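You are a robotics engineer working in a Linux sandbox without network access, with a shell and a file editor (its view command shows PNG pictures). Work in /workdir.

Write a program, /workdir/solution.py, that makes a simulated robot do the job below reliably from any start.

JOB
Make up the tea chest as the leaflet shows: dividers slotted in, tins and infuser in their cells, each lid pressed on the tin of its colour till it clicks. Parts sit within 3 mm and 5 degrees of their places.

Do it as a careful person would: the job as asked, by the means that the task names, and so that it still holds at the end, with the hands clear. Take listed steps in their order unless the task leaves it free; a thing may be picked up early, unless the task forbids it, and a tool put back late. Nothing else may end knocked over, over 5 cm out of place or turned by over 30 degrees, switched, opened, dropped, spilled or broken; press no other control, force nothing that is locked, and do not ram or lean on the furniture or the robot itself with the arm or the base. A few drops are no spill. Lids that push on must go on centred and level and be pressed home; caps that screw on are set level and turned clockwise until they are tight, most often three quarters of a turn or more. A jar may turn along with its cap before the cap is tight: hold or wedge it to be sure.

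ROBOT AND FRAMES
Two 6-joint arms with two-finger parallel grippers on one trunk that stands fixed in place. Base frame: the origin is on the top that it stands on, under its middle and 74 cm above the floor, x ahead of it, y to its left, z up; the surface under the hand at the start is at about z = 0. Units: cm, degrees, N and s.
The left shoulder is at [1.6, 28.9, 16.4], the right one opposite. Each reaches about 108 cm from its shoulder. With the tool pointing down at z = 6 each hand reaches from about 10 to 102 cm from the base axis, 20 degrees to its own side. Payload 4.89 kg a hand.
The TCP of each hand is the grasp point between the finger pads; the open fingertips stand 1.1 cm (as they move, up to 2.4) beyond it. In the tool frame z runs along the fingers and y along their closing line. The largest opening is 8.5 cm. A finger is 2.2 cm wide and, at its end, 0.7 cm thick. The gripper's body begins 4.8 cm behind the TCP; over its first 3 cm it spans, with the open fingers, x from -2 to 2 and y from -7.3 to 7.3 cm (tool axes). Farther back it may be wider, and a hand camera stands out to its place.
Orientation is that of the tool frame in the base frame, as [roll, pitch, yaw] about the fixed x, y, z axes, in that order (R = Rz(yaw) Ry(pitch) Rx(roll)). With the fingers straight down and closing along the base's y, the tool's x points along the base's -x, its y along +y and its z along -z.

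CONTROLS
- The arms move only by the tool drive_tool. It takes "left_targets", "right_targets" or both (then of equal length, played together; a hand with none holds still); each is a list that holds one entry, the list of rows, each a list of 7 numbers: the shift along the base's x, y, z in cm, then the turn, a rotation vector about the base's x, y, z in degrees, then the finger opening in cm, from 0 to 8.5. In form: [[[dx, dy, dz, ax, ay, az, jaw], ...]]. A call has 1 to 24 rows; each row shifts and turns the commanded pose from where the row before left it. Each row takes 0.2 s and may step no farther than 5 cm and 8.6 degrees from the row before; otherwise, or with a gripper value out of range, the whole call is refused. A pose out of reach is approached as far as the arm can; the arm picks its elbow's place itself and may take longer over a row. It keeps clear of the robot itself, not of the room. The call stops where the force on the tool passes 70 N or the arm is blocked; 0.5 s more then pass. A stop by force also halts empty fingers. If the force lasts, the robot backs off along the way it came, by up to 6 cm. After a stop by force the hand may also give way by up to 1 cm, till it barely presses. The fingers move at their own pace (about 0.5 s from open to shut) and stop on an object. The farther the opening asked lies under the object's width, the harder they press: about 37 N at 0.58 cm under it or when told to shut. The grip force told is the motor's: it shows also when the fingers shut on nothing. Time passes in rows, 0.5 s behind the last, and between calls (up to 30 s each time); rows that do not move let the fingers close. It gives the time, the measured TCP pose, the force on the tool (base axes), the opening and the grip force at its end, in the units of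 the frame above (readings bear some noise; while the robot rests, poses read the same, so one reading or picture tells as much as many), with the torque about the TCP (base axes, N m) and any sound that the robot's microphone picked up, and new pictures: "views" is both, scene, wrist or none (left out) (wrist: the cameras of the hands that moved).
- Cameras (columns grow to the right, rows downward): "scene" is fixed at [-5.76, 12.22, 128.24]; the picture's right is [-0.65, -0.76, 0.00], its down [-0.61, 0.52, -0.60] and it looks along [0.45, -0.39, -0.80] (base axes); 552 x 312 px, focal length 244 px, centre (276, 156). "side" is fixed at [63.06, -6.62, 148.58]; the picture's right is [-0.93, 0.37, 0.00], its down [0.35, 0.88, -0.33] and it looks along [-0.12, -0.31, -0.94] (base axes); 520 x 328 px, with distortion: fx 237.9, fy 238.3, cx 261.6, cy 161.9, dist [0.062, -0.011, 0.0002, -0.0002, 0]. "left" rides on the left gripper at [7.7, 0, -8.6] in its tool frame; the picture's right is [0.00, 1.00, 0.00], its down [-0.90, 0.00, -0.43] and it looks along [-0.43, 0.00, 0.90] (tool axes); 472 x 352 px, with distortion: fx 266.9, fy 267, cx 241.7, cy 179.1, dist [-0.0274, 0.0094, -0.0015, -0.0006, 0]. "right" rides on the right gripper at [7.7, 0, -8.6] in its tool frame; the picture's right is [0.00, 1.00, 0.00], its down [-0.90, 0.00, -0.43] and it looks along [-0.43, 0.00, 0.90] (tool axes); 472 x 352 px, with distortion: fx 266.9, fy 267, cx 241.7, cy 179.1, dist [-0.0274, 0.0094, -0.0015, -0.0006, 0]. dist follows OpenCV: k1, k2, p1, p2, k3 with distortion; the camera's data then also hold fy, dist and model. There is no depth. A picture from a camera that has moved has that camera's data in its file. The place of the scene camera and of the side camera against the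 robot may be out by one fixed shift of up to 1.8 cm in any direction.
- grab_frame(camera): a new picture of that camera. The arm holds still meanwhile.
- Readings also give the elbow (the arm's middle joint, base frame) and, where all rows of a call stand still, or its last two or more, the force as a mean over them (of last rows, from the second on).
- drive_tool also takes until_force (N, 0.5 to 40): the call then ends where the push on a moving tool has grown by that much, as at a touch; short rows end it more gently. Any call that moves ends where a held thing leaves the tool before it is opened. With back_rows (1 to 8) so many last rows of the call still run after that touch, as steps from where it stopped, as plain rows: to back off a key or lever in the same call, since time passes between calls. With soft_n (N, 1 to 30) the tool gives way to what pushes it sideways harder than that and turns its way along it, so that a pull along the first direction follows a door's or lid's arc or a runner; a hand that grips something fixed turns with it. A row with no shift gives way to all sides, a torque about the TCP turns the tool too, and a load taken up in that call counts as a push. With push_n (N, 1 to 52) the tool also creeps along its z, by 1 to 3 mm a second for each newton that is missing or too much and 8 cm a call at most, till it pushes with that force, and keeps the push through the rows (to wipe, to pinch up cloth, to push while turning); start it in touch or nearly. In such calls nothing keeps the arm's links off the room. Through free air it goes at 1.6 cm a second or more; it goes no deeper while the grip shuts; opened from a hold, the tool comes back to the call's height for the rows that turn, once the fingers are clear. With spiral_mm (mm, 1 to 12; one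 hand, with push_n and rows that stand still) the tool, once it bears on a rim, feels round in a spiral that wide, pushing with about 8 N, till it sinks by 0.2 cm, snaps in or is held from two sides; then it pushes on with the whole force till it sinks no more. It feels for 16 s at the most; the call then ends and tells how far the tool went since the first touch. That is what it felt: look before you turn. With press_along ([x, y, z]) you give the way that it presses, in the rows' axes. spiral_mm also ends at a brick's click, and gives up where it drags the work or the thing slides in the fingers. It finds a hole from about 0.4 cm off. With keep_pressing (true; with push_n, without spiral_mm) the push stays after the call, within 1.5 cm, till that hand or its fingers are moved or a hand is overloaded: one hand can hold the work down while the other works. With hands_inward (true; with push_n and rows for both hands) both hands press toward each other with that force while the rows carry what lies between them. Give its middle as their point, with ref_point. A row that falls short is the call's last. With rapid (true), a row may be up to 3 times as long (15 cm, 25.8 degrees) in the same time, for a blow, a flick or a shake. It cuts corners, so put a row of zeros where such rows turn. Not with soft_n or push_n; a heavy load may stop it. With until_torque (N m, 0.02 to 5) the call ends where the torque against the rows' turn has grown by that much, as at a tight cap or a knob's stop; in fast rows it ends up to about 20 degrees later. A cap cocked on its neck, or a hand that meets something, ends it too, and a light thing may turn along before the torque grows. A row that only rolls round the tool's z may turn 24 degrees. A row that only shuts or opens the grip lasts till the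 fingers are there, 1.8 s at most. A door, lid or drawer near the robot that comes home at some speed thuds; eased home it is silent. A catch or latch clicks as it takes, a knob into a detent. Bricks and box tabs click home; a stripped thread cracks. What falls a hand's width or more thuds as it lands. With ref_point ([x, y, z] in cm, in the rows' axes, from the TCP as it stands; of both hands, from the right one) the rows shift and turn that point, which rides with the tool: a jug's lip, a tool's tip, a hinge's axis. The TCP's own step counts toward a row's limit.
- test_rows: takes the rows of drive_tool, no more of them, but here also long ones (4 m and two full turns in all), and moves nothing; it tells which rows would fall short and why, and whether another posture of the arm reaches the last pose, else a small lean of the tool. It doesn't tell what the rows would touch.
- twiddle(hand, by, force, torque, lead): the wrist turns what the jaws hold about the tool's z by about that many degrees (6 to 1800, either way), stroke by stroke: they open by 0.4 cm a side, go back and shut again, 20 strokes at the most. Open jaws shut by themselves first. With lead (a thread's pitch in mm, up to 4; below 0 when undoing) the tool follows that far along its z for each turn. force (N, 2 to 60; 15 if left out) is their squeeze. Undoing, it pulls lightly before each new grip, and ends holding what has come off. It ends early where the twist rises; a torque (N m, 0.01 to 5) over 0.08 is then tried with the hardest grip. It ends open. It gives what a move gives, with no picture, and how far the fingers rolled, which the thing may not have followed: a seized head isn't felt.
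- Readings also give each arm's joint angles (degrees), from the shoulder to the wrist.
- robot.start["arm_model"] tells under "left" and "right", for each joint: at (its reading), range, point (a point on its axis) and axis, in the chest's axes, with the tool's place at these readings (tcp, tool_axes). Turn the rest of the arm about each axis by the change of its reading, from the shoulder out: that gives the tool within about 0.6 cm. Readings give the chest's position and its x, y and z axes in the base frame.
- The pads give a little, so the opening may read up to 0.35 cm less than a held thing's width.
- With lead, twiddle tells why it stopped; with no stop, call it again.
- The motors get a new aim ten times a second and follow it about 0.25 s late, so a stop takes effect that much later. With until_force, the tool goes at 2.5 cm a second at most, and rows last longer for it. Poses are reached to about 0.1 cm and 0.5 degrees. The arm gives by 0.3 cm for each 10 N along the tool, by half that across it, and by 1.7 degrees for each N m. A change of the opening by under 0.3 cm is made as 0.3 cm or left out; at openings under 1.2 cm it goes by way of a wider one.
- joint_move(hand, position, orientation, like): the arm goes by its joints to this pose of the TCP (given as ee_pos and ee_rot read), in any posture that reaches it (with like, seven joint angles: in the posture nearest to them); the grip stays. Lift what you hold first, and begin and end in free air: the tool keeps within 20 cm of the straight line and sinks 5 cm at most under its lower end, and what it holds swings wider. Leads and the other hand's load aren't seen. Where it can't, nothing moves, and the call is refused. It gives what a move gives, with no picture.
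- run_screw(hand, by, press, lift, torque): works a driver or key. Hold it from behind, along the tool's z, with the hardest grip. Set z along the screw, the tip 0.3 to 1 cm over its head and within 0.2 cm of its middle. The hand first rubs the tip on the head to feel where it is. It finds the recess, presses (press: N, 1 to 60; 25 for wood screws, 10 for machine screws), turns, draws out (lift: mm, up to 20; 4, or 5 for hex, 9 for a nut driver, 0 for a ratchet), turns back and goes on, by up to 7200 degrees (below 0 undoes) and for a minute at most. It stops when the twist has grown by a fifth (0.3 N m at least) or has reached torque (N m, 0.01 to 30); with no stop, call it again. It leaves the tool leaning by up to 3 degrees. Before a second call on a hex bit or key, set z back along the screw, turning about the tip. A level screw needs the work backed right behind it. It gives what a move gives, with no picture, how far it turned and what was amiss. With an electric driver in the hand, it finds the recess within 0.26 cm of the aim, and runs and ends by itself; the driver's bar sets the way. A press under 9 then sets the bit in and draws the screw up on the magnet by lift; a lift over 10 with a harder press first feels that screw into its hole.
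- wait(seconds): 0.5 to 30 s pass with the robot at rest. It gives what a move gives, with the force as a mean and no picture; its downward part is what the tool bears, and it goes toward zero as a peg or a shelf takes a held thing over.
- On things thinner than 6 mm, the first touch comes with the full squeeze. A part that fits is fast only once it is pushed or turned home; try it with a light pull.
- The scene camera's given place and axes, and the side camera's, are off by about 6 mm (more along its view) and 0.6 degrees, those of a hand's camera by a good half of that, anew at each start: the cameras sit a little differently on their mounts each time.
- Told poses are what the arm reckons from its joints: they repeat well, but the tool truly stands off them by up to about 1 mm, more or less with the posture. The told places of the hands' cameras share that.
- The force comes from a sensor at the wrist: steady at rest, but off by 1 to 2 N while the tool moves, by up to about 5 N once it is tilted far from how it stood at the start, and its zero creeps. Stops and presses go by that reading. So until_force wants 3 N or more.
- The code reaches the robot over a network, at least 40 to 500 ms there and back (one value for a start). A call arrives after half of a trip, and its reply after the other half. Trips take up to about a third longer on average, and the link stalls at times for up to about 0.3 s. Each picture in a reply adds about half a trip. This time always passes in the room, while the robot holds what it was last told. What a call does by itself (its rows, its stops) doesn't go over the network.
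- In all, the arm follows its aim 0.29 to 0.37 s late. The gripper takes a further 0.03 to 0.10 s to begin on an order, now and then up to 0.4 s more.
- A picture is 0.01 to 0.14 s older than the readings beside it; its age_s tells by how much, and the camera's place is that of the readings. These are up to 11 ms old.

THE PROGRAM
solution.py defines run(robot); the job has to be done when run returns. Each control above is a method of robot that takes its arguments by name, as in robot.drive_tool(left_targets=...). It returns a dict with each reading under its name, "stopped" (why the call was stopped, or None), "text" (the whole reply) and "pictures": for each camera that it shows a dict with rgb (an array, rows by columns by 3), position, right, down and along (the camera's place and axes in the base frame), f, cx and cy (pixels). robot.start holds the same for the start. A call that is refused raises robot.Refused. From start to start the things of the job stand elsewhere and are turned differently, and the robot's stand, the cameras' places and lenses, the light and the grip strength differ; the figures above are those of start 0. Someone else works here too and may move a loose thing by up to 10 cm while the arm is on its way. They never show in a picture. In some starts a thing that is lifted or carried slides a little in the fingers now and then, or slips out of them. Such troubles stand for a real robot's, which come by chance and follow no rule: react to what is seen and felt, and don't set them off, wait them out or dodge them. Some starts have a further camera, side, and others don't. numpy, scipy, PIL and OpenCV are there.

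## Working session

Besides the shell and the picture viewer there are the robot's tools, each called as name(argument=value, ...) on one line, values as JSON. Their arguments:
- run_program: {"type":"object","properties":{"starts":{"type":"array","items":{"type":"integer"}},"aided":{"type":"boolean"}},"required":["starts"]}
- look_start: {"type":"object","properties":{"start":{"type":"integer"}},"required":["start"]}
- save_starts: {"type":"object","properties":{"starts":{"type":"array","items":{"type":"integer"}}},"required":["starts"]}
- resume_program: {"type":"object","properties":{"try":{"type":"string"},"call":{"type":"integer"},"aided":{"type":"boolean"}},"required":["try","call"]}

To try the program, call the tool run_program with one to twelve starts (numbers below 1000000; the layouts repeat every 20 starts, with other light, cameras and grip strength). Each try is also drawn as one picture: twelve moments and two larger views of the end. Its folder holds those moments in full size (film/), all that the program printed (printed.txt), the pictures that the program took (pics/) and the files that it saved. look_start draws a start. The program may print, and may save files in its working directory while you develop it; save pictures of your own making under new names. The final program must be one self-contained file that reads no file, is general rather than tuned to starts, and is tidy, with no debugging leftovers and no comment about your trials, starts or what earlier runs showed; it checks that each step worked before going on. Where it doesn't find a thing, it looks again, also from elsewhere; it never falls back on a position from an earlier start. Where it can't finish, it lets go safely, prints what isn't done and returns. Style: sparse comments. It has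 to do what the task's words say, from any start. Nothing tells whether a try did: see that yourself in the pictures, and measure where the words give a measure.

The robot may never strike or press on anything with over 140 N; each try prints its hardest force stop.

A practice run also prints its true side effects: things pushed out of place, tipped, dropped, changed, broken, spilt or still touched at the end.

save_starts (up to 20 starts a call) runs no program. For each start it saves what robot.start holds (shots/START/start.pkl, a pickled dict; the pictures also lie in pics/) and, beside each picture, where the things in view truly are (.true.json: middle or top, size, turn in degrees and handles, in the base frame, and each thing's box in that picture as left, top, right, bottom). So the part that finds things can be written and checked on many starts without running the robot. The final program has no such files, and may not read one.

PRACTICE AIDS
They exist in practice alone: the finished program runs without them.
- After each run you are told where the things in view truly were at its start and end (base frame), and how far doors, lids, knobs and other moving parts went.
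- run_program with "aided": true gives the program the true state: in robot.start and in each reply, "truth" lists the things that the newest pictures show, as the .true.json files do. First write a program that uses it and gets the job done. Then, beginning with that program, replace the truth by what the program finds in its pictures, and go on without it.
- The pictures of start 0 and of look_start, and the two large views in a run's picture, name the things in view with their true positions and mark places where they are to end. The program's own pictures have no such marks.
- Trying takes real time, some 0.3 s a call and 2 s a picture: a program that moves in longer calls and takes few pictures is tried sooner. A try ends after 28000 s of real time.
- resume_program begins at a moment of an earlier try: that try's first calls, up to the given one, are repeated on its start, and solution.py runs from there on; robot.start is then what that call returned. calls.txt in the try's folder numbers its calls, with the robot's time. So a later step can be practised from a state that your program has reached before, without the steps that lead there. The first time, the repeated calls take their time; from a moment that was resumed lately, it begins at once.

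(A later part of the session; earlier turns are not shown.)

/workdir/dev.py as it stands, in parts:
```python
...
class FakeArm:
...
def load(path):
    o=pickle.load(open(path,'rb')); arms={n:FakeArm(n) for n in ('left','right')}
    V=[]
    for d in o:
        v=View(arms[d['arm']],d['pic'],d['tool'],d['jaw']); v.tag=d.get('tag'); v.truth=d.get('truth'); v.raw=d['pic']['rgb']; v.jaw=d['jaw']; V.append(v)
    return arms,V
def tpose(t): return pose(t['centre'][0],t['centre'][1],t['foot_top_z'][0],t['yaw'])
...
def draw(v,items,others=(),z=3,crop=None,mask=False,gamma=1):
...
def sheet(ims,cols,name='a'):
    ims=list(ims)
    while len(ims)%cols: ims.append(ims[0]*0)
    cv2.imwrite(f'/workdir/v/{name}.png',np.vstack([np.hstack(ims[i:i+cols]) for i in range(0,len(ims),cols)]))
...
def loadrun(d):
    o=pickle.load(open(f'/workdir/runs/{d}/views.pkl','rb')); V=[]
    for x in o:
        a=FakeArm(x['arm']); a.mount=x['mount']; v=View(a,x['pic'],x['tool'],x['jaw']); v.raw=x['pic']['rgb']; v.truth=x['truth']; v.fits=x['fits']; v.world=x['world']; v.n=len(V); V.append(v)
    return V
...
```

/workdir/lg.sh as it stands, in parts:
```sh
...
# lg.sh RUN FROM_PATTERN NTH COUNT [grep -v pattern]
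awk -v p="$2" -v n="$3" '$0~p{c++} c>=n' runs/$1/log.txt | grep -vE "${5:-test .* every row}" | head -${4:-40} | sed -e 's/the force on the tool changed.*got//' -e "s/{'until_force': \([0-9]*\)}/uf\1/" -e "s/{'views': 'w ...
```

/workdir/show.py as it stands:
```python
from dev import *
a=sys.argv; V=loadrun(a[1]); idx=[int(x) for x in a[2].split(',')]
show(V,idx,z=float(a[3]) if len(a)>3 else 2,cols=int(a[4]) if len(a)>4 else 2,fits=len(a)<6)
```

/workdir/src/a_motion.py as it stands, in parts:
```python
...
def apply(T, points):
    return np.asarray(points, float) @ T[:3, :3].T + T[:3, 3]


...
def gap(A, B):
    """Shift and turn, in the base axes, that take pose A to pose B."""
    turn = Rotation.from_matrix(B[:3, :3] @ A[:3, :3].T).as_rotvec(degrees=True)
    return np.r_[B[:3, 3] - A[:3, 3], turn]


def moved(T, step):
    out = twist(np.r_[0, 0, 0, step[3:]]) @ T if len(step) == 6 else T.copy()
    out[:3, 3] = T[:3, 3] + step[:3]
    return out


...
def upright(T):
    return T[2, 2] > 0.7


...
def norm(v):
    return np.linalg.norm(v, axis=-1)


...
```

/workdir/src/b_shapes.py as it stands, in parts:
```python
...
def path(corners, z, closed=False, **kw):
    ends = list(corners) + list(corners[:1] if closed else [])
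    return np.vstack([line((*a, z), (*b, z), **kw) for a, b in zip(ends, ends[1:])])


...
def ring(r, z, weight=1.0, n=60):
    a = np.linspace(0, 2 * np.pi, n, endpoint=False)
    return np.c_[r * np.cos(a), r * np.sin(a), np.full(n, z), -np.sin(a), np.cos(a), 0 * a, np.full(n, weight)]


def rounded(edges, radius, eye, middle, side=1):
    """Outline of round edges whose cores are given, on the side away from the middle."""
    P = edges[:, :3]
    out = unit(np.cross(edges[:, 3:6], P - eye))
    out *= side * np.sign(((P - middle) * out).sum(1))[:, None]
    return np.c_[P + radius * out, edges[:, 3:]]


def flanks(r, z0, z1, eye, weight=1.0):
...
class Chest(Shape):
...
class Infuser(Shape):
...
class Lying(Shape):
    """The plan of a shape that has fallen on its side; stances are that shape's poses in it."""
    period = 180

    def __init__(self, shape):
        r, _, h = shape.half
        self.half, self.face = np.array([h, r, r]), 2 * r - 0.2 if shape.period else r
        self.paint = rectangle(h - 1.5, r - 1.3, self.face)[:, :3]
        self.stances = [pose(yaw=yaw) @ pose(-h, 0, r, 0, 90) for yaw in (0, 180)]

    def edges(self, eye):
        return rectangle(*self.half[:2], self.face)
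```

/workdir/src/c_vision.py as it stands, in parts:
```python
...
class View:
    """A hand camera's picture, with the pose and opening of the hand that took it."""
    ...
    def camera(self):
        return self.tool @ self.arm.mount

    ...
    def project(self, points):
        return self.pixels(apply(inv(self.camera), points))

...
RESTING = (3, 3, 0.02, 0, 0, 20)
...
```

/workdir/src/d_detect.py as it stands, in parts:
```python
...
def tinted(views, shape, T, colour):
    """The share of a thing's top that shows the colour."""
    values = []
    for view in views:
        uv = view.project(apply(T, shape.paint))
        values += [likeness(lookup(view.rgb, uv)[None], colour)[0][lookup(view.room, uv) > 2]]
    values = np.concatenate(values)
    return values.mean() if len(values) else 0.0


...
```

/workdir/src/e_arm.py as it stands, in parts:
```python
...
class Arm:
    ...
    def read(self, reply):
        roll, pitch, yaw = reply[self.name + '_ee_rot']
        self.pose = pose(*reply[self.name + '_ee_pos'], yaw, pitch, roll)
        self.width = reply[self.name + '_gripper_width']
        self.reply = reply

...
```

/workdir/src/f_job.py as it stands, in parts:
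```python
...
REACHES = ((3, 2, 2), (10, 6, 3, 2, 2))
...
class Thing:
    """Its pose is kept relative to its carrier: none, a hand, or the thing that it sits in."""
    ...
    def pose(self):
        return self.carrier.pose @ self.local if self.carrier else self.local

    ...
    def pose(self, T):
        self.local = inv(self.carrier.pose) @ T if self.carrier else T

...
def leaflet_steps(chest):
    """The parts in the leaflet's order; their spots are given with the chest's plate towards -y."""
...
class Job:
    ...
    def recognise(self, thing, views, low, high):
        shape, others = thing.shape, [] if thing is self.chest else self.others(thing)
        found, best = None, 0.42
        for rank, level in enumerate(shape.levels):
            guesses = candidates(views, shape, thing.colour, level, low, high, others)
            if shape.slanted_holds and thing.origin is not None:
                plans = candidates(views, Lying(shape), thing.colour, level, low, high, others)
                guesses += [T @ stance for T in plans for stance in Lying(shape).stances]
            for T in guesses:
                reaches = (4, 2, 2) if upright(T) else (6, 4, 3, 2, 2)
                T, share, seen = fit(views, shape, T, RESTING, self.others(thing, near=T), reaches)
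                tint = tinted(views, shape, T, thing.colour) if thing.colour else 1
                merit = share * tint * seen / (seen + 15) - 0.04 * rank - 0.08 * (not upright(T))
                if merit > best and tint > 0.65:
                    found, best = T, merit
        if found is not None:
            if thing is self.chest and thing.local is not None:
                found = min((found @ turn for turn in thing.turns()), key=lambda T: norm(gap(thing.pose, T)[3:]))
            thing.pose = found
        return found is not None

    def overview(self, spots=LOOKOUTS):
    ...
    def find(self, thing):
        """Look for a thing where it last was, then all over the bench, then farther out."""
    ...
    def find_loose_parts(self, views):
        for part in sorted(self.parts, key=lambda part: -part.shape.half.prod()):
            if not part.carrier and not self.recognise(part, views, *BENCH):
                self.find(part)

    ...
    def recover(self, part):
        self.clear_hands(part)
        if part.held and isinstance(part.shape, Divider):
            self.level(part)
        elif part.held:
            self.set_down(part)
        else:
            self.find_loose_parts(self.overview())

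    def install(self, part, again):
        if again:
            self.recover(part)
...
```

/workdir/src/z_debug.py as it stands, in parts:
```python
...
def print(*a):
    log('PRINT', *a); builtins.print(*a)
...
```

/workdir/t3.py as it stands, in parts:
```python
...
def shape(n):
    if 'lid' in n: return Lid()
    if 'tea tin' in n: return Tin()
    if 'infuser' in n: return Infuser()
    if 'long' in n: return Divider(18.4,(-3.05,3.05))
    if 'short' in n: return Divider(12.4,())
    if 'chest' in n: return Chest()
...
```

```bash
cd /workdir; awk '/^PICK/{c++} c>=4' runs/029_start13/log.txt | grep -vE "test .* every row" | sed -e 's/the force on the tool changed.*got//' -e 's/  */ /g' -e 's/ M \[[^]]*\]//' -e "s/'size[^]]*\], //" | tail -48 | cut -c1-165; python show.py 029_start13 17,19,20,36 1.8 2 nofit
```

```text
 fit Tin [135] [41.33 47.01 -0. 48.31 0. 0. ] d [-0.2 -0.14 -0. 0. 0. 0.37] share 0.50 seen 125
 #464 t1660 l 5 [-0.23 -0.11 -0.46] -> [41.34 47.02 11.56 48.2 -0.4 0. ] w 6.72 g 0.0 F [-0.2, -0.2, 2.0] 
 #465 t1663 l 11 [-0.01 -0.01 -5.03] {'until_force': 6} -> [41.36 47.06 6.47 48.2 0.4 -0.1 ] w 6.72 g 0.2 F [-0.5, 0.1, 1.5] 
 #466 t1665 l 3 [0. 0. 0.] -> [41.37 47.05 6.5 48.2 0.3 -0.1 ] w 5.28 g 36.4 F [-0.3, -0.1, 1.5] 
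 TILTED {'name': 'purple tea tin', 'centre': [41.7, 47.4, 2.7], 'yaw': -42.0, 'tilt': 90, 'foot_top_z': [0.0, 5.3]}
 #467 t1666 l 2 [0. 0. 0.] {'views': 'wrist'} -> [41.37 47.05 6.5 48.2 0.3 -0.1 ] w 5.28 g 37.1 F [-0.4, -0.2, 1.3] 
 view 136 ('truth-belief', array([ 0.37, 0.4 , -1.05]), 'tilt', 90, [0.0, 5.3])
 fit Tin [136] [41.34 46.99 -0. 48.2 -0. -0.1 ] d [ 0.01 -0. 0. -0. 0. 0. ] share 0.22 seen 95
 fit Tin [136] [41.25 46.9 0.1 48.2 -0. -0.1 ] d [-0.09 -0.09 0.1 -0. 0. -0. ] share 0.24 seen 95
 fit Tin [136] [41.68 47.34 -0.22 48.2 -0. -0.1 ] d [ 0.33 0.35 -0.22 -0. 0. -0. ] share 0.40 seen 98
 APPARENT purple tin held [-0.24 -0.01 0.48 0.4 ]
 #468 t1668 l 4 [0. 0. 1.6] {'until_force': 14} -> [41.36 47.03 8.03 48.2 0.4 -0.1 ] w 5.28 g 37.1 F [-0.4, 0.0, -0.3] 
 TILTED {'name': 'purple tea tin', 'centre': [41.7, 47.4, 4.2], 'yaw': -42.0, 'tilt': 90, 'foot_top_z': [1.5, 6.8]}
PUT purple tin
 #470 t1674 l 24 [ -2.18 -42.94 9.09] -> [ 39.12 4.06 17.14 -47.1 0.2 0. ] w 5.28 g 37.1 F [-0.4, 0.3, 0.2] 
 TILTED {'name': 'purple tea tin', 'centre': [39.5, 3.7, 13.3], 'yaw': -137.0, 'tilt': 90, 'foot_top_z': [10.6, 15.9]}
 #471 t1676 l 5 [-0.41 -8.05 0. ] -> [ 38.7 -3.89 17.13 -65.1 0.5 0. ] w 5.28 g 37.7 F [-0.5, 0.5, 0.5] 
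 TILTED {'name': 'purple tea tin', 'centre': [38.9, -4.3, 13.3], 'yaw': -155.0, 'tilt': 90, 'foot_top_z': [10.6, 15.9]}
 #472 t1677 l 1 [ 0.03 -0.07 -0.44] {'until_force': 8} -> [ 38.74 -3.97 16.73 -65.1 0.5 0.1 ] w 5.28 g 36.6 F [-0.1, 0.1, 0.7] 
 TILTED {'name': 'purple tea tin', 'centre': [39.0, -4.4, 12.9], 'yaw': -155.0, 'tilt': 90, 'foot_top_z': [10.2, 15.5]}
 #473 t1678 l 2 [0. 0. 0.] {'views': 'wrist'} -> [ 38.74 -3.97 16.73 -65.1 0.5 0.1 ] w 5.28 g 36.8 F [-0.6, 0.3, 0.8] 
 view 137 ('truth-belief', array([ 0.29, -0.5 , -1.08]), 'tilt', 90, [10.2, 15.5])
 fit Chest [137] [31.88 -3.67 0.01 24.65 0. 0. ] d [-0.01 0.04 -0. 0. 0. -0.05] share 0.78 seen 147
 fit Chest [137] [31.88 -3.67 0.01 24.66 0. 0. ] d [-0.01 0.04 -0. 0. 0. -0.04] share 0.78 seen 147
 fit Tin [137] [ 38.71 -3.9 10.15 -65.1 0.2 0.1 ] d [ 0. -0.01 -0.08 0. -0. 0. ] share 0.27 seen 97
 fit Tin [137] [ 38.85 -4.2 10.16 -65.1 0.2 0.1 ] d [ 0.14 -0.31 -0.07 0. -0. 0. ] share 0.44 seen 97
 APPARENT purple tin held [-0.22 -0. 0.27 0.44]
 #474 t1680 l 5 [-0.01 0.04 -0. ] -> [ 38.74 -3.97 16.73 -65.1 0.5 0.1 ] w 5.28 g 37.6 F [-0.5, 0.2, 0.8] 
 #475 t1683 l 9 [-0.01 0.02 -4.21] {'until_force': 5} -> [ 38.73 -3.94 12.45 -65.6 0. 0. ] w 5.28 g 36.8 F [-0.7, -0.3, 0.8] 
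 TILTED {'name': 'purple tea tin', 'centre': [39.0, -4.4, 8.6], 'yaw': -155.0, 'tilt': 90, 'foot_top_z': [5.9, 11.3]}
 #476 t1685 l 6 [ 0. 0. -0.85] -> [ 38.75 -3.94 11.62 -65.4 0. -0.1 ] w 5.28 g 36.7 F [-0.3, -0.3, 0.8] 
 TILTED {'name': 'purple tea tin', 'centre': [39.0, -4.4, 7.8], 'yaw': -155.0, 'tilt': 90, 'foot_top_z': [5.1, 10.4]}
 settled in 1 miss [[-0.028, 0.027, 0.054], [-0.023, 0.029, 0.026]] [0.31 0.03 0.06]
 #477 t1687 l 8 [ 0. 0. -0.9] {'until_force': 4} -> [ 38.74 -3.96 11.31 -65.4 0. -0.1 ] w 5.28 g 37.3 F [0.1, 0.5, 2.2] stopped in row 5 (left hand): 
 TILTED {'name': 'purple tea tin', 'centre': [39.0, -4.4, 7.4], 'yaw': -155.0, 'tilt': 90, 'foot_top_z': [4.8, 10.1]}
PRINT purple tin: it did not go in
Traceback (most recent call last):
 File "solution.py", line 1201, in run
 _run(Proxy(robot))
 ~~~~^^^^^^^^^^^^^^
 File "solution.py", line 1233, in _run
 persist(p.name, lambda again: job.install(p, True), 5)
 ~~~~~~~^^^^^^^^^^^^^^^^^^^^^^^^^^^^^^^^^^^^^^^^^^^^^^^
 File "solution.py", line 1109, in persist
 raise Trouble(f'{name}: given up')
<run_path>.Trouble: purple tin: given up

CPU 124.945202046
```

View /workdir/v/a.png

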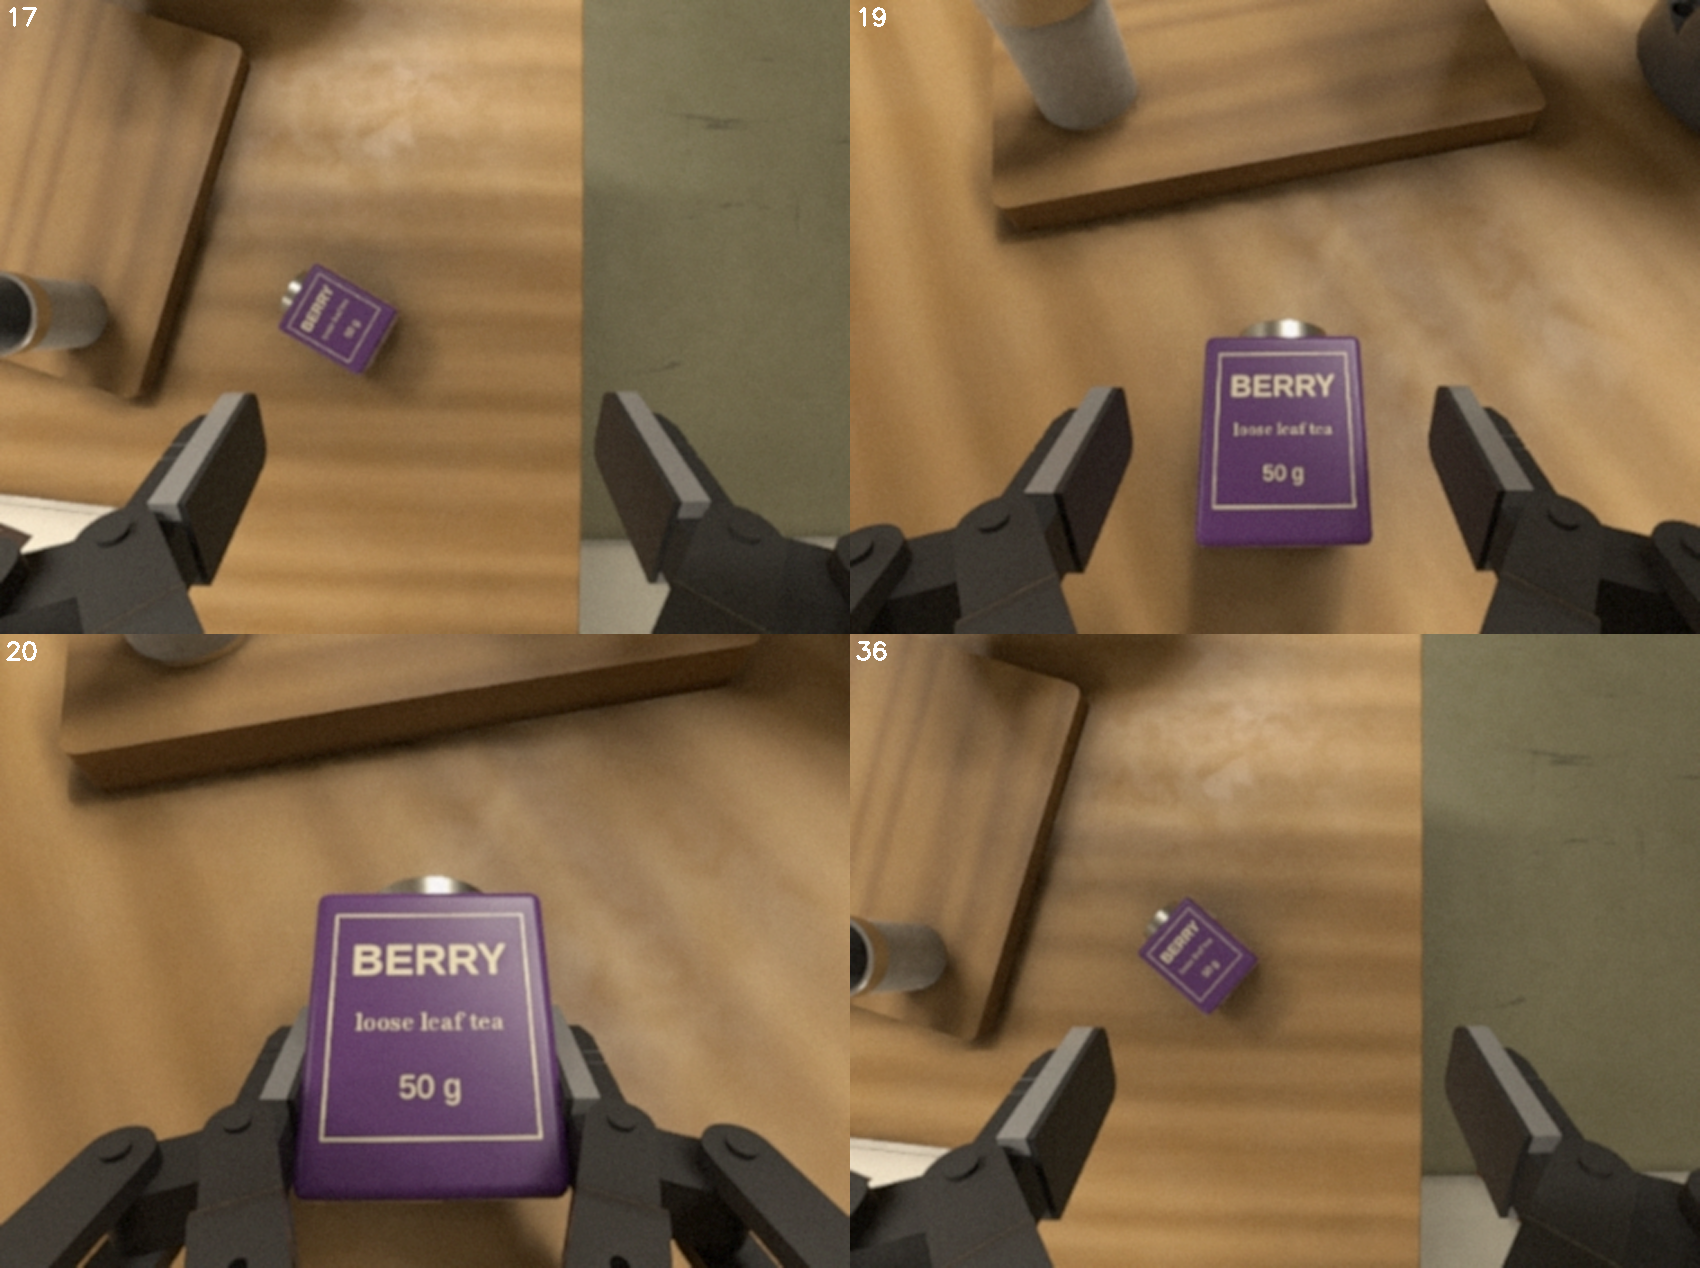

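```bash
cd /workdir; python - <<'EOF'
def sub(f,a,b,n=1):
    s=open(f).read(); assert s.count(a)>=1,(f,a); open(f,'w').write(s.replace(a,b) if n==0 else s.replace(a,b,n))
sub('src/d_detect.py',"""    values = []
    for view in views:
        uv = view.project(apply(T, shape.paint))
""","""    paint, values = shape.paint if upright(T) else Lying(shape).foot, []
    for view in views:
        uv = view.project(apply(T, paint))
""")
sub('src/b_shapes.py',"""        self.stances = [""","""        self.foot = np.array([(-r, y, z) for y in (-1.2, 0, 1.2) for z in (0.45, 0.7, 1.6)])
        self.stances = [""")
sub('src/b_shapes.py','''"""The plan of a shape that has fallen on its side; stances are that shape's poses in it."""''','''"""The plan of a shape that has fallen on its side; stances: its poses in that plan; foot: its paint near the base."""''')
sub('src/f_job.py',"0.08 * (not upright(T))","0.05 * (not upright(T))")
sub('src/f_job.py',"""            self.find_loose_parts(self.overview())
""","""            self.find_loose_parts(self.overview())
            if not part.carrier:
                self.find(part)
""")
EOF
cat > t19.py <<'EOF'
from dev import *
import warnings; warnings.simplefilter('ignore')
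def job(world):
    j=Job.__new__(Job); j.chest=Thing('chest',Chest()); j.parts=leaflet_steps(j.chest); j.things=[j.chest]+j.parts
    for t,(n,T,c) in zip(j.things,world): t.pose=T; t.origin=T
    return j
_fit=fit
def fit(views,shape,T,*a,**k):
    o=_fit(views,shape,T,*a,**k); ti=tinted(views,shape,o[0],COL)
    m=o[1]*ti*o[2]/(o[2]+15)
    if m>0.3: print('     ',apply(o[0],(0,0,shape.half[2])).round(1),o[0][:3,2].round(1),'share %.2f seen %.0f tint %.2f merit %.2f'%(o[1],o[2],ti,m))
    return o
for run,name,sets in (('029_start13','purple tin',([2,3,4,5,6,7],[8,9],[10,11,12,13,14,15],[17,18],[27,28],[29,30,31,32,33,34])),('028_start13','infuser',([14,15,16,17,18,19],))):
    V=loadrun(run)
    for idx in sets:
        j=job(V[0].world); p=next(q for q in j.parts if q.name==name); COL=p.colour
        print(run,idx); ok=j.recognise(p,[V[i] for i in idx],np.array([28,15]),np.array([58,58]))
        print('  ->',ok,apply(p.pose,(0,0,p.shape.half[2])).round(1),p.pose[:3,2].round(1))
EOF
time python t19.py
```

```text
029_start13 [2, 3, 4, 5, 6, 7]
  -> False [24.6 31.6  5.7] [0. 0. 1.]
029_start13 [8, 9]
  -> True [41.9 46.   2.7] [-0.5 -0.9  0. ]
029_start13 [10, 11, 12, 13, 14, 15]
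  -> True [41.9 46.   2.6] [-0.5 -0.9  0. ]
029_start13 [17, 18]
  -> True [41.9 45.9  2.6] [-0.5 -0.9  0. ]
029_start13 [27, 28]
  -> True [41.5 47.6  2.7] [-0.7 -0.7  0. ]
029_start13 [29, 30, 31, 32, 33, 34]
  -> True [41.5 47.6  2.7] [-0.7 -0.7  0. ]
028_start13 [14, 15, 16, 17, 18, 19]
  -> True [35.9 24.3  4.7] [0.8 0.7 0. ]
real	0m12.067s
user	0m11.552s
sys	0m0.895s
```

```bash
cd /workdir; python rb.py 023_start13 55 "p = next(q for q in job.parts if q.name == 'purple tin')
lay(job, p, 42, 46, 0, 200)
persist(p.name, lambda again: job.install(p, True), 6)
p = job.parts[-1]
job.front = 60
lay(job, p, 62, 48, 0, 100)
job.front = 48
persist(p.name, lambda again: job.install(p, True), 6)"
```

```text
(no output)
```

resume_program(try="023_start13", call=284, aided=true)

```text
start 13: the program ran to its end; ended at 1252 s after 264 calls; force stops 0; side effects: none; picture: runs/030_start13/film.png
truly, at the start (base frame, cm): wooden tea chest middle [31.9, -3.7, 2.4], turned 25.0 degrees; long divider middle [46.3, -28.5, 2.8], turned -93.0 degrees; short divider middle [35.3, -27.9, 2.8], turned -93.0 degrees; short divider middle [40.8, -28.2, 2.8], turned -93.0 degrees; red tea tin middle [21.6, 22.0, 5.8], turned -107.0 degrees; blue tea tin middle [33.2, 28.9, 5.8], turned -107.0 degrees; green tea tin middle [38.8, 16.6, 5.8], turned -107.0 degrees; yellow tea tin middle [30.2, 19.3, 5.8], turned -107.0 degrees; purple tea tin middle [24.6, 31.6, 5.8], turned -107.0 degrees; tea infuser middle [41.8, 26.2, 5.5], turned -107.0 degrees; red tin lid middle [29.7, -35.1, 2.8], turned -93.0 degrees; blue tin lid middle [24.4, -23.4, 2.8], turned -93.0 degrees; green tin lid middle [30.6, -20.1, 2.8], turned -93.0 degrees; yellow tin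 lid middle [23.9, -31.0, 2.8], turned -93.0 degrees; purple tin lid middle [30.1, -27.6, 2.8], turned -93.0 degrees; tea chest leaflet middle [64.7, 7.6, 13.3], turned -96.0 degrees
truly, at the end (base frame, cm): wooden tea chest middle [31.9, -3.7, 2.4], turned 25.0 degrees; long divider middle [31.9, -3.6, 2.8], turned -155.0 degrees; short divider middle [29.1, -5.0, 2.8], turned -65.0 degrees; short divider middle [34.7, -2.4, 2.8], turned -65.0 degrees; red tea tin middle [25.1, -3.4, 4.6], turned -155.0 degrees; blue tea tin middle [30.6, -0.9, 4.6], turned -66.0 degrees; green tea tin middle [36.2, 1.6, 4.6], turned -65.0 degrees; yellow tea tin middle [27.5, -8.9, 4.6], turned -154.0 degrees; purple tea tin middle [38.8, -3.9, 4.6], turned -155.0 degrees; tea infuser middle [33.1, -6.7, 4.3], turned -22.0 degrees; red tin lid middle [25.1, -3.4, 8.2], turned -38.0 degrees; blue tin lid middle [30.6, -0.9, 8.2], turned -69.0 degrees; green tin lid middle [36.2, 1.6, 8.2], turned -68.0 degrees; yellow tin lid middle [23.9, -31.0, 2.8], turned -93.0 degrees; purple tin lid middle [30.1, -27.6, 2.8], turned -93.0 degrees; divider board middle [35.3, -27.9, 1.0], turned -93.0 degrees
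purple tin: it has fallen over and must be stood up first
infuser: it has fallen over and must be stood up first
```

```bash
cd /workdir; awk '/^PUT purple tin/{c++} c>=1' runs/030_start13/log.txt | grep -vE "test .* every row" | sed -e 's/the force on the tool changed.*got//' -e 's/  */ /g' -e 's/ M \[[^]]*\]//' -e "s/'size[^]]*\], //" -e "s/{'until_force': \([0-9]*\)}/uf\1/" | grep -v "^ view [0-9]*$" | awk '/fit/{ if ($(NF-2)+0 < 0.5) next } {print}' | uniq | cut -c1-150 > /tmp/x; head -22 /tmp/x; echo ...; grep -E "^[A-Z]|TILTED" /tmp/x | uniq | head -50; echo ...; tail -42 /tmp/x
```

```text
PUT purple tin
 #101 t888 l 23 [ 14. -35.53 7.04] -> [ 38.78 -4.07 17.24 -65.4 9.7 -0.1 ] w 5.28 g 36.8 F [-0.3, 0.0, 0.7] 
 #102 t889 l 1 [ 0.01 0.01 -0.39] uf8 -> [ 38.78 -4.04 16.91 -65.4 9.8 -0.1 ] w 5.28 g 37.7 F [-0.2, -0.3, 0.8] 
 #103 t890 l 2 [0. 0. 0.] {'views': 'wrist'} -> [ 38.78 -4.04 16.92 -65.4 9.7 -0.1 ] w 5.28 g 37.2 F [-0.2, -0.3, 1.1] 
 view 22 ('truth-belief', array([ 0.01, 0.02, -0.02]), 'tilt', 0, [10.3, 17.8])
 fit Chest [22] [31.9 -3.67 0.01 24.66 0. 0. ] d [ 0.01 0.03 -0. 0. 0. -0.03] share 0.74 seen 138
 fit Chest [22] [31.08 -4.05 0.01 24.71 0. 0. ] d [-0.81 -0.35 -0. 0. 0. 0.02] share 0.71 seen 110
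 fit Tin [22] [ 38.69 -3.92 10.3 114.62 0.1 0.1 ] d [ 0. 0.01 0.03 -0. 0. -0. ] share 0.75 seen 98
 APPARENT purple tin held [-0.01 0.01 -0.03 0.75]
 #104 t892 l 5 [ 0.01 0.03 -0. ] -> [ 38.78 -4.04 16.92 -65.4 9.7 -0.1 ] w 5.28 g 36.8 F [-0.3, -0.2, 0.9] 
 #105 t895 l 9 [ 0.02 0.01 -4.24] uf5 -> [ 38.79 -4.09 12.64 -65.4 9.7 -0.1 ] w 5.28 g 37.5 F [0.1, -0.3, 1.1] 
 #106 t897 l 6 [ 0. 0. -0.85] -> [ 38.77 -4.03 11.81 -65.3 9.7 -0.1 ] w 5.28 g 36.8 F [-0.5, -0.6, 1.4] 
 settled in 1 miss [[0.036, 0.015, -0.007], [0.041, 0.018, 0.002]] [ 0.13 -0.05 -0.06]
 #107 t899 l 8 [ 0. 0. -0.9] uf4 -> [ 38.79 -4.05 10.93 -65.3 9.7 -0.1 ] w 5.28 g 36.6 F [-0.3, -0.4, 1.1] 
 #108 t904 l 20 [ 0. 0. -3.97] uf10 -> [ 38.79 -4.06 7.45 -65.3 9.7 -0.1 ] w 5.28 g 37.4 F [-0.3, -0.7, 3.1] stopped in row 20 (left hand): 
 #109 t906 l 3 [0. 0. 0.] -> [ 38.79 -4.06 7.45 -65.3 9.7 -0.1 ] w 5.73 g 0.0 F [-0.1, -0.6, 2.2] 
 #110 t908 l 6 [0. 0. 6.] -> [ 38.78 -4.03 13.43 -65.3 9.7 -0.1 ] w 5.73 g 0.0 F [0.0, -0.3, 1.3] 
 #111 t910 l 2 [0. 0. 0.] {'views': 'wrist'} -> [ 38.79 -4.03 13.43 -65.3 9.7 -0.1 ] w 8.31 g 0.0 F [0.1, -0.6, 1.6] 
 fit Tin [23] [ 38.72 -3.88 0.86 114.66 0. 0. ] d [ 0. 0.02 0.06 0. 0. -0. ] share 0.94 seen 108
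 APPARENT purple tin CHECK [-0.01 0.01 -0.06 0.94]
PICK infuser
 #113 t916 l 21 [ 4.28 30.21 -0.73] -> [43.08 26.19 12.74 -0.7 50.2 -0.4 ] w 7.8 g 0.0 F [0.0, -0.2, 0.8] 
...
PUT purple tin
PICK infuser
 TILTED {'name': 'tea infuser', 'centre': [58.7, 44.4, 7.2], 'yaw': -160.0, 'tilt': 74, 'foot_top_z': [3.0, 11.3]}
 TILTED {'name': 'tea infuser', 'centre': [62.0, 48.2, 7.6], 'yaw': -170.0, 'tilt': 90, 'foot_top_z': [4.3, 10.9]}
 TILTED {'name': 'tea infuser', 'centre': [62.0, 48.1, 2.5], 'yaw': -170.0, 'tilt': 89, 'foot_top_z': [-0.8, 5.9]}
 TILTED {'name': 'tea infuser', 'centre': [62.0, 48.1, 2.6], 'yaw': -170.0, 'tilt': 89, 'foot_top_z': [-0.8, 6.0]}
RECOVER infuser
RECOGNISE infuser 
FIND infuser
RECOGNISE infuser 
RECOGNISE yellow lid 
RECOGNISE purple lid 
FIND infuser
RECOGNISE infuser 
PICK infuser
 TILTED {'name': 'tea infuser', 'centre': [62.0, 48.1, 2.5], 'yaw': -170.0, 'tilt': 89, 'foot_top_z': [-0.9, 5.9]}
 TILTED {'name': 'tea infuser', 'centre': [62.0, 48.1, 4.1], 'yaw': -170.0, 'tilt': 89, 'foot_top_z': [0.7, 7.5]}
PRINT infuser: it has fallen over and must be stood up first
RECOVER infuser
 TILTED {'name': 'tea infuser', 'centre': [62.0, 48.1, 4.1], 'yaw': -170.0, 'tilt': 89, 'foot_top_z': [0.7, 7.4]}
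 TILTED {'name': 'tea infuser', 'centre': [62.0, 48.1, 10.0], 'yaw': -170.0, 'tilt': 89, 'foot_top_z': [6.7, 13.4]}
SET_DOWN infuser
 TILTED {'name': 'tea infuser', 'centre': [62.0, 48.1, 10.0], 'yaw': -170.0, 'tilt': 89, 'foot_top_z': [6.6, 13.4]}
 TILTED {'name': 'tea infuser', 'centre': [52.7, 39.2, 31.2], 'yaw': 143.0, 'tilt': 50, 'foot_top_z': [26.5, 36.0]}
PICK infuser
PUT infuser
CPU 46.366363685
...
 #239 t1197 l 3 [0. 0. 0.] -> [ 40.75 26.11 6.78 15. -41.6 -0.2 ] w 5.76 g 0.0 F [-0.8, -1.6, 1.8] 
 #240 t1199 l 6 [0. 0. 6.] -> [ 40.78 26.12 12.77 15. -41.6 -0.2 ] w 5.76 g 0.1 F [-0.9, -1.6, 0.7] 
PICK infuser
 #242 t1204 l 13 [1. 0.02 2.54] -> [41.78 26.04 15.29 0.1 -0.2 0.3 ] w 7.89 g 0.1 F [-0.7, 0.2, 1.2] 
 #243 t1205 l 2 [0. 0. 0.] {'views': 'wrist'} -> [41.79 26.04 15.3 0.1 -0.3 0.3 ] w 7.89 g 0.0 F [-0.6, -0.2, 1.4] 
 fit Infuser [56] [41.68 26.29 2. 15. 0. 0. ] d [-0.13 0.15 -0. 0. 0. 0. ] share 0.54 seen 85
 fit Infuser [56] [41.68 26.39 2. 15. 0. 0. ] d [-0.12 0.26 -0. 0. 0. 0. ] share 0.56 seen 85
 #244 t1207 l 5 [-0.11 0.33 -0.48] -> [41.7 26.37 14.85 0.1 -0.3 0.3 ] w 6.75 g 0.1 F [-0.4, -0.1, 1.6] 
 #245 t1210 l 11 [-0.01 0.02 -5.02] uf6 -> [41.72 26.39 9.77 0.1 0.2 0.1 ] w 6.75 g 0.0 F [-0.9, 0.2, 2.2] 
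 #246 t1212 l 3 [0. 0. 0.] -> [41.72 26.38 9.8 0.1 0.2 0.2 ] w 5.28 g 18.1 F [-1.8, -0.2, 4.4] 
 #247 t1214 l 2 [0. 0. 0.] {'views': 'wrist'} -> [41.73 26.38 9.8 0.1 0.2 0.2 ] w 5.28 g 17.9 F [-1.5, -0.1, 4.6] 
 view 57 ('truth-belief', array([0.31, 0.01, 0. ]), 'tilt', 0, [2.0, 9.0])
 fit Infuser [57] [42.27 26.32 1.53 15.1 -0.05 0.19] d [ 0.58 -0. -0.47 -0. 0. -0. ] share 0.59 seen 74
 APPARENT infuser held [-0.17 -0. 0.73 0.59]
 #248 t1215 l 4 [0. 0. 1.6] uf14 -> [41.67 26.38 11.38 0.1 0.2 0.1 ] w 5.28 g 17.8 F [-0.8, 0.2, 0.8] 
PUT infuser
 #250 t1222 l 24 [ -7.55 -29.44 7.04] -> [ 34.12 -3.04 18.35 -98.8 0. -0.1 ] w 5.28 g 18.2 F [-0.2, 0.2, 1.2] 
 #251 t1223 l 4 [-0.89 -3.46 0. ] -> [ 33.29 -6.49 18.41 -110.4 0.4 -0.1 ] w 5.28 g 17.4 F [-1.0, 0.6, 1.4] 
 #252 t1224 l 1 [-0.03 -0.01 -0.42] uf8 -> [ 33.31 -6.48 17.96 -110.3 0.4 -0.1 ] w 5.28 g 18.3 F [-0.4, 0.3, 1.4] 
 #253 t1226 l 2 [0. 0. 0.] {'views': 'wrist'} -> [ 33.31 -6.48 17.97 -110.3 0.4 -0.1 ] w 5.28 g 17.6 F [-0.2, 0.5, 1.4] 
 view 58 ('truth-belief', array([-0.04, -0.3 , 0.03]), 'tilt', 0, [10.1, 17.2])
 fit Chest [58] [31.85 -3.67 0. 24.7 0. 0. ] d [-0.05 0. -0. 0. 0. 0.04] share 0.75 seen 112
 fit Chest [58] [31.85 -3.67 0. 24.7 0. 0. ] d [-0.05 -0. -0. 0. 0. 0.04] share 0.75 seen 112
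 fit Infuser [58] [ 33.12 -6.73 9.82 -95.3 0.22 -0.04] d [-0.12 -0.34 -0.35 0. -0. 0. ] share 0.52 seen 73
 fit Infuser [58] [ 33.03 -6.9 9.66 -95.3 0.22 -0.04] d [-0.21 -0.52 -0.51 0. -0. 0. ] share 0.61 seen 75
 APPARENT infuser held [-0.13 -0.02 0.74 0.61]
 #254 t1228 l 5 [-0.04 0. -0. ] -> [ 33.22 -6.52 17.96 -110.3 0.4 -0.1 ] w 5.28 g 17.7 F [-0.3, -0.2, 1.6] 
 #255 t1230 l 9 [-0.02 0.01 -4.17] uf5 -> [ 33.24 -6.51 13.84 -110.3 0. 0.2 ] w 5.28 g 17.7 F [-0.9, 0.0, 1.6] 
 #256 t1232 l 6 [ 0. 0. -0.85] -> [ 33.23 -6.49 13.01 -110.2 -0. 0.2 ] w 5.28 g 17.9 F [-0.6, 0.3, 1.7] 
 #257 t1235 l 6 [-0.04 0.01 -0.04] -> [ 33.2 -6.44 12.92 -110.2 0.4 -0.1 ] w 5.28 g 18.4 F [-0.8, 0.2, 1.5] 
 #258 t1237 l 6 [ 0. -0.07 0.02] -> [ 33.22 -6.55 12.99 -110.8 0.2 0.1 ] w 5.28 g 17.4 F [-0.3, 0.4, 1.7] 
 #259 t1239 l 6 [-0.03 0.03 -0.03] -> [ 33.14 -6.54 12.93 -110. 0.2 0.2 ] w 5.28 g 17.5 F [-0.8, -0.2, 1.6] 
 settled in 4 miss [[0.047, 0.039, 0.026], [0.019, 0.041, 0.021]] [ 0.07 0.19 -0.3 ]
 #260 t1241 l 8 [ 0. 0. -0.9] uf4 -> [ 33.12 -6.53 12.1 -110. 0.2 0.1 ] w 5.28 g 18.0 F [-0.8, 0.2, 1.6] 
 #261 t1247 l 20 [ 0. 0. -4.] uf10 -> [ 33.13 -6.52 8.48 -110. 0.2 0.2 ] w 5.28 g 18.2 F [-0.4, 0.2, 2.6] stopped in row 20 (left hand): 
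 #262 t1248 l 3 [0. 0. 0.] -> [ 33.13 -6.52 8.48 -110. 0.2 0.2 ] w 5.73 g 0.1 F [-0.7, 0.1, 2.0] 
 #263 t1250 l 6 [0. 0. 6.] -> [ 33.12 -6.52 14.44 -110. 0.2 0.2 ] w 5.73 g 0.0 F [-0.7, 0.1, 1.3] 
 #264 t1252 l 2 [0. 0. 0.] {'views': 'wrist'} -> [ 33.13 -6.52 14.43 -110. 0.2 0.2 ] w 8.31 g 0.0 F [-0.5, 0.0, 1.4] 
 fit Infuser [59] [ 33.11 -6.53 0.58 -95.3 0. 0. ] d [-0.02 -0.09 -0.22 -0. -0. -0. ] share 0.61 seen 70
 fit Infuser [59] [ 33.05 -7.08 -0.09 -95.3 0. 0. ] d [-0.08 -0.64 -0.89 -0. -0. -0. ] share 0.73 seen 71
 APPARENT infuser CHECK [-0.18 0.14 1.08 0.73]
CPU 46.366363685
```

```bash
cd /workdir; cat > t20.py <<'EOF'
from dev import *
import os
S=[]
for d in sorted(os.listdir('runs')):
    if d[:3] in ('014','017','023','028','030','022') and os.path.exists(f'runs/{d}/views.pkl'):
        V=loadrun(d)
        for v in V:
            f=[f for f in v.fits if f[0]=='Infuser']
            t=[t for t in (v.truth or []) if 'infuser' in t['name']]
            if f and t and t[0]['tilt']<3 and norm(v.camera[:3,3]-t[0]['centre'])<27 and v.tool[2,3]<22:
                w={n:(T,c) for n,T,c in v.world}
                if w['infuser'][0] is None or not upright(w['infuser'][0]): continue
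                kind={None:'pick','chest':'check'}.get(w['infuser'][1],'held')
                S.append(dict(run=d,n=v.n,kind=kind,pic=dict(rgb=v.raw,f=v.focal[0],fy=v.focal[1],cx=v.centre[0],cy=v.centre[1],dist=v.dist),tool=v.tool,jaw=v.jaw,mount=v.arm.mount,truth=t[0],T0=w['infuser'][0],world=v.world))
pickle.dump(S,open('/tmp/inf.pkl','wb')); print(len(S))
ims=[]
for s in S:
    if s['kind']=='pick':
        a=FakeArm('l'); a.mount=s['mount']; v=View(a,s['pic'],s['tool'],s['jaw']); v.raw=s['pic']['rgb']
        im=draw(v,[(Infuser(),tpose(s['truth']))],z=2,crop=75)
        c=(v.project(apply(tpose(s['truth']),(0,0,5)))*2).astype(int)
        im=cv2.copyMakeBorder(cv2.resize(v.raw[:,:,::-1],None,fx=2,fy=2,interpolation=cv2.INTER_CUBIC),500,500,500,500,0)[500+c[1]-150:500+c[1]+150,500+c[0]-150:500+c[0]+150].copy()
        cv2.putText(im,s['run'][2:]+' %d'%s['n'],(3,15),0,.5,(255,255,255),1); ims.append(im)
sheet(ims[:24],6)
EOF
python t20.py
```

```text
67
```

View /workdir/v/a.png

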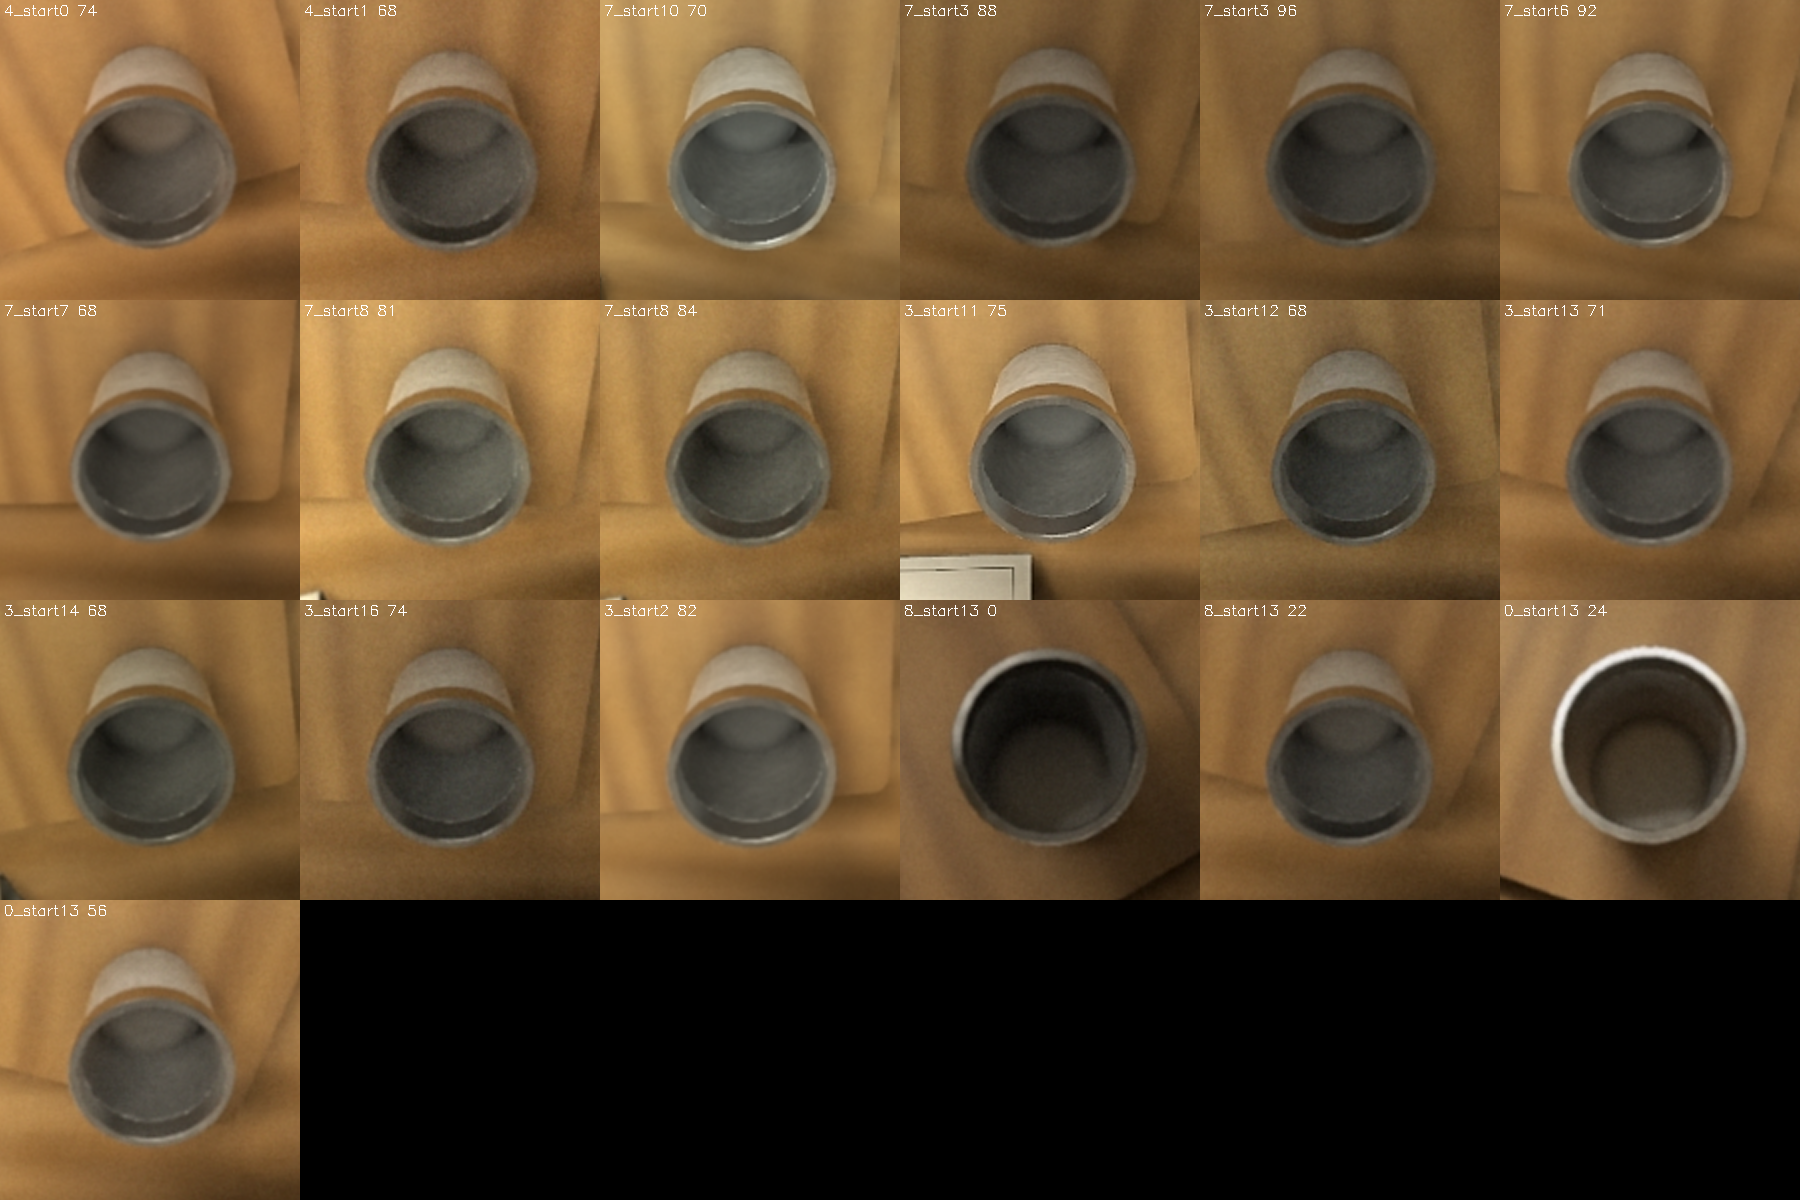

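```bash
cd /workdir; cat > t21.py <<'EOF'
from dev import *
S=pickle.load(open('/tmp/inf.pkl','rb'))
class Var(Infuser):
    def __init__(s,inner=None,collar=None,wi=0.5,wc=1,R=2.65,bead=0.09,body=2.5,wb=0.5):
        super().__init__(); s.inner,s.cr,s.wi,s.wc,s.R,s.bead,s.b,s.wb=inner,collar,wi,wc,R,bead,body,wb
    def edges(s,eye):
        r=s.bead
        mouth,middle=ring(s.R-r,7-r),np.array([0,0,7-r])
        rows=[rounded(mouth,r,eye,middle),ring(s.b,0,s.wb),flanks(s.b,0.2,5.6,eye)]
        if s.inner: rows.append(rounded(ring(s.inner+r,7-r,s.wi),r,eye,middle,-1))
        if s.cr: rows.append(ring(s.cr,5.7,s.wc))
        return np.vstack(rows)
def views(kind):
    for s in S:
        if s['kind']==kind:
            a=FakeArm('l'); a.mount=s['mount']; yield s,View(a,s['pic'],s['tool'],s['jaw'])
P=list(views('pick'))
def test(sh,label):
    E,SH=[],[]
    for s,v in P:
        T=tpose(s['truth'])
        for o in ((0,0),(0.3,0),(-0.3,0),(0,0.3),(0,-0.3)):
            T0=moved(T,np.r_[o,0])
            R=max((fit([v],sh,T0,RESTING,(),r) for r in REACHES),key=lambda x:x[1])
            g=gap(T,R[0])[:3]@v.tool[:3,:3]; E.append(g[:2]); SH.append(R[1])
    E=np.array(E); n=norm(E)
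    print(label,'mean',E.mean(0).round(3),'median %.3f'%np.median(n),'>0.18: %d/%d'%((n>0.18).sum(),len(n)),'max %.2f'%n.max(),'share %.2f min %.2f'%(np.mean(SH),np.min(SH)),flush=True)
if __name__=='__main__':
    test(Var(),'now')
    test(Var(collar=2.6),'collar')
    for i in (2.3,2.4): test(Var(inner=i),f'inner {i}')
    test(Var(inner=2.35,collar=2.6),'both')
EOF
time python t21.py
```

```text
now mean [ 0.135 -0.002] median 0.230 >0.18: 50/95 max 0.45 share 0.63 min 0.42
collar mean [ 0.015 -0.025] median 0.065 >0.18: 10/95 max 0.36 share 0.70 min 0.46
inner 2.3 mean [ 0.075 -0.013] median 0.092 >0.18: 27/95 max 0.47 share 0.64 min 0.45
inner 2.4 mean [ 0.096 -0.012] median 0.114 >0.18: 36/95 max 0.38 share 0.64 min 0.44
both mean [-0.019 -0.033] median 0.058 >0.18: 0/95 max 0.12 share 0.74 min 0.68
real	0m8.619s
user	0m8.597s
sys	0m0.072s
```

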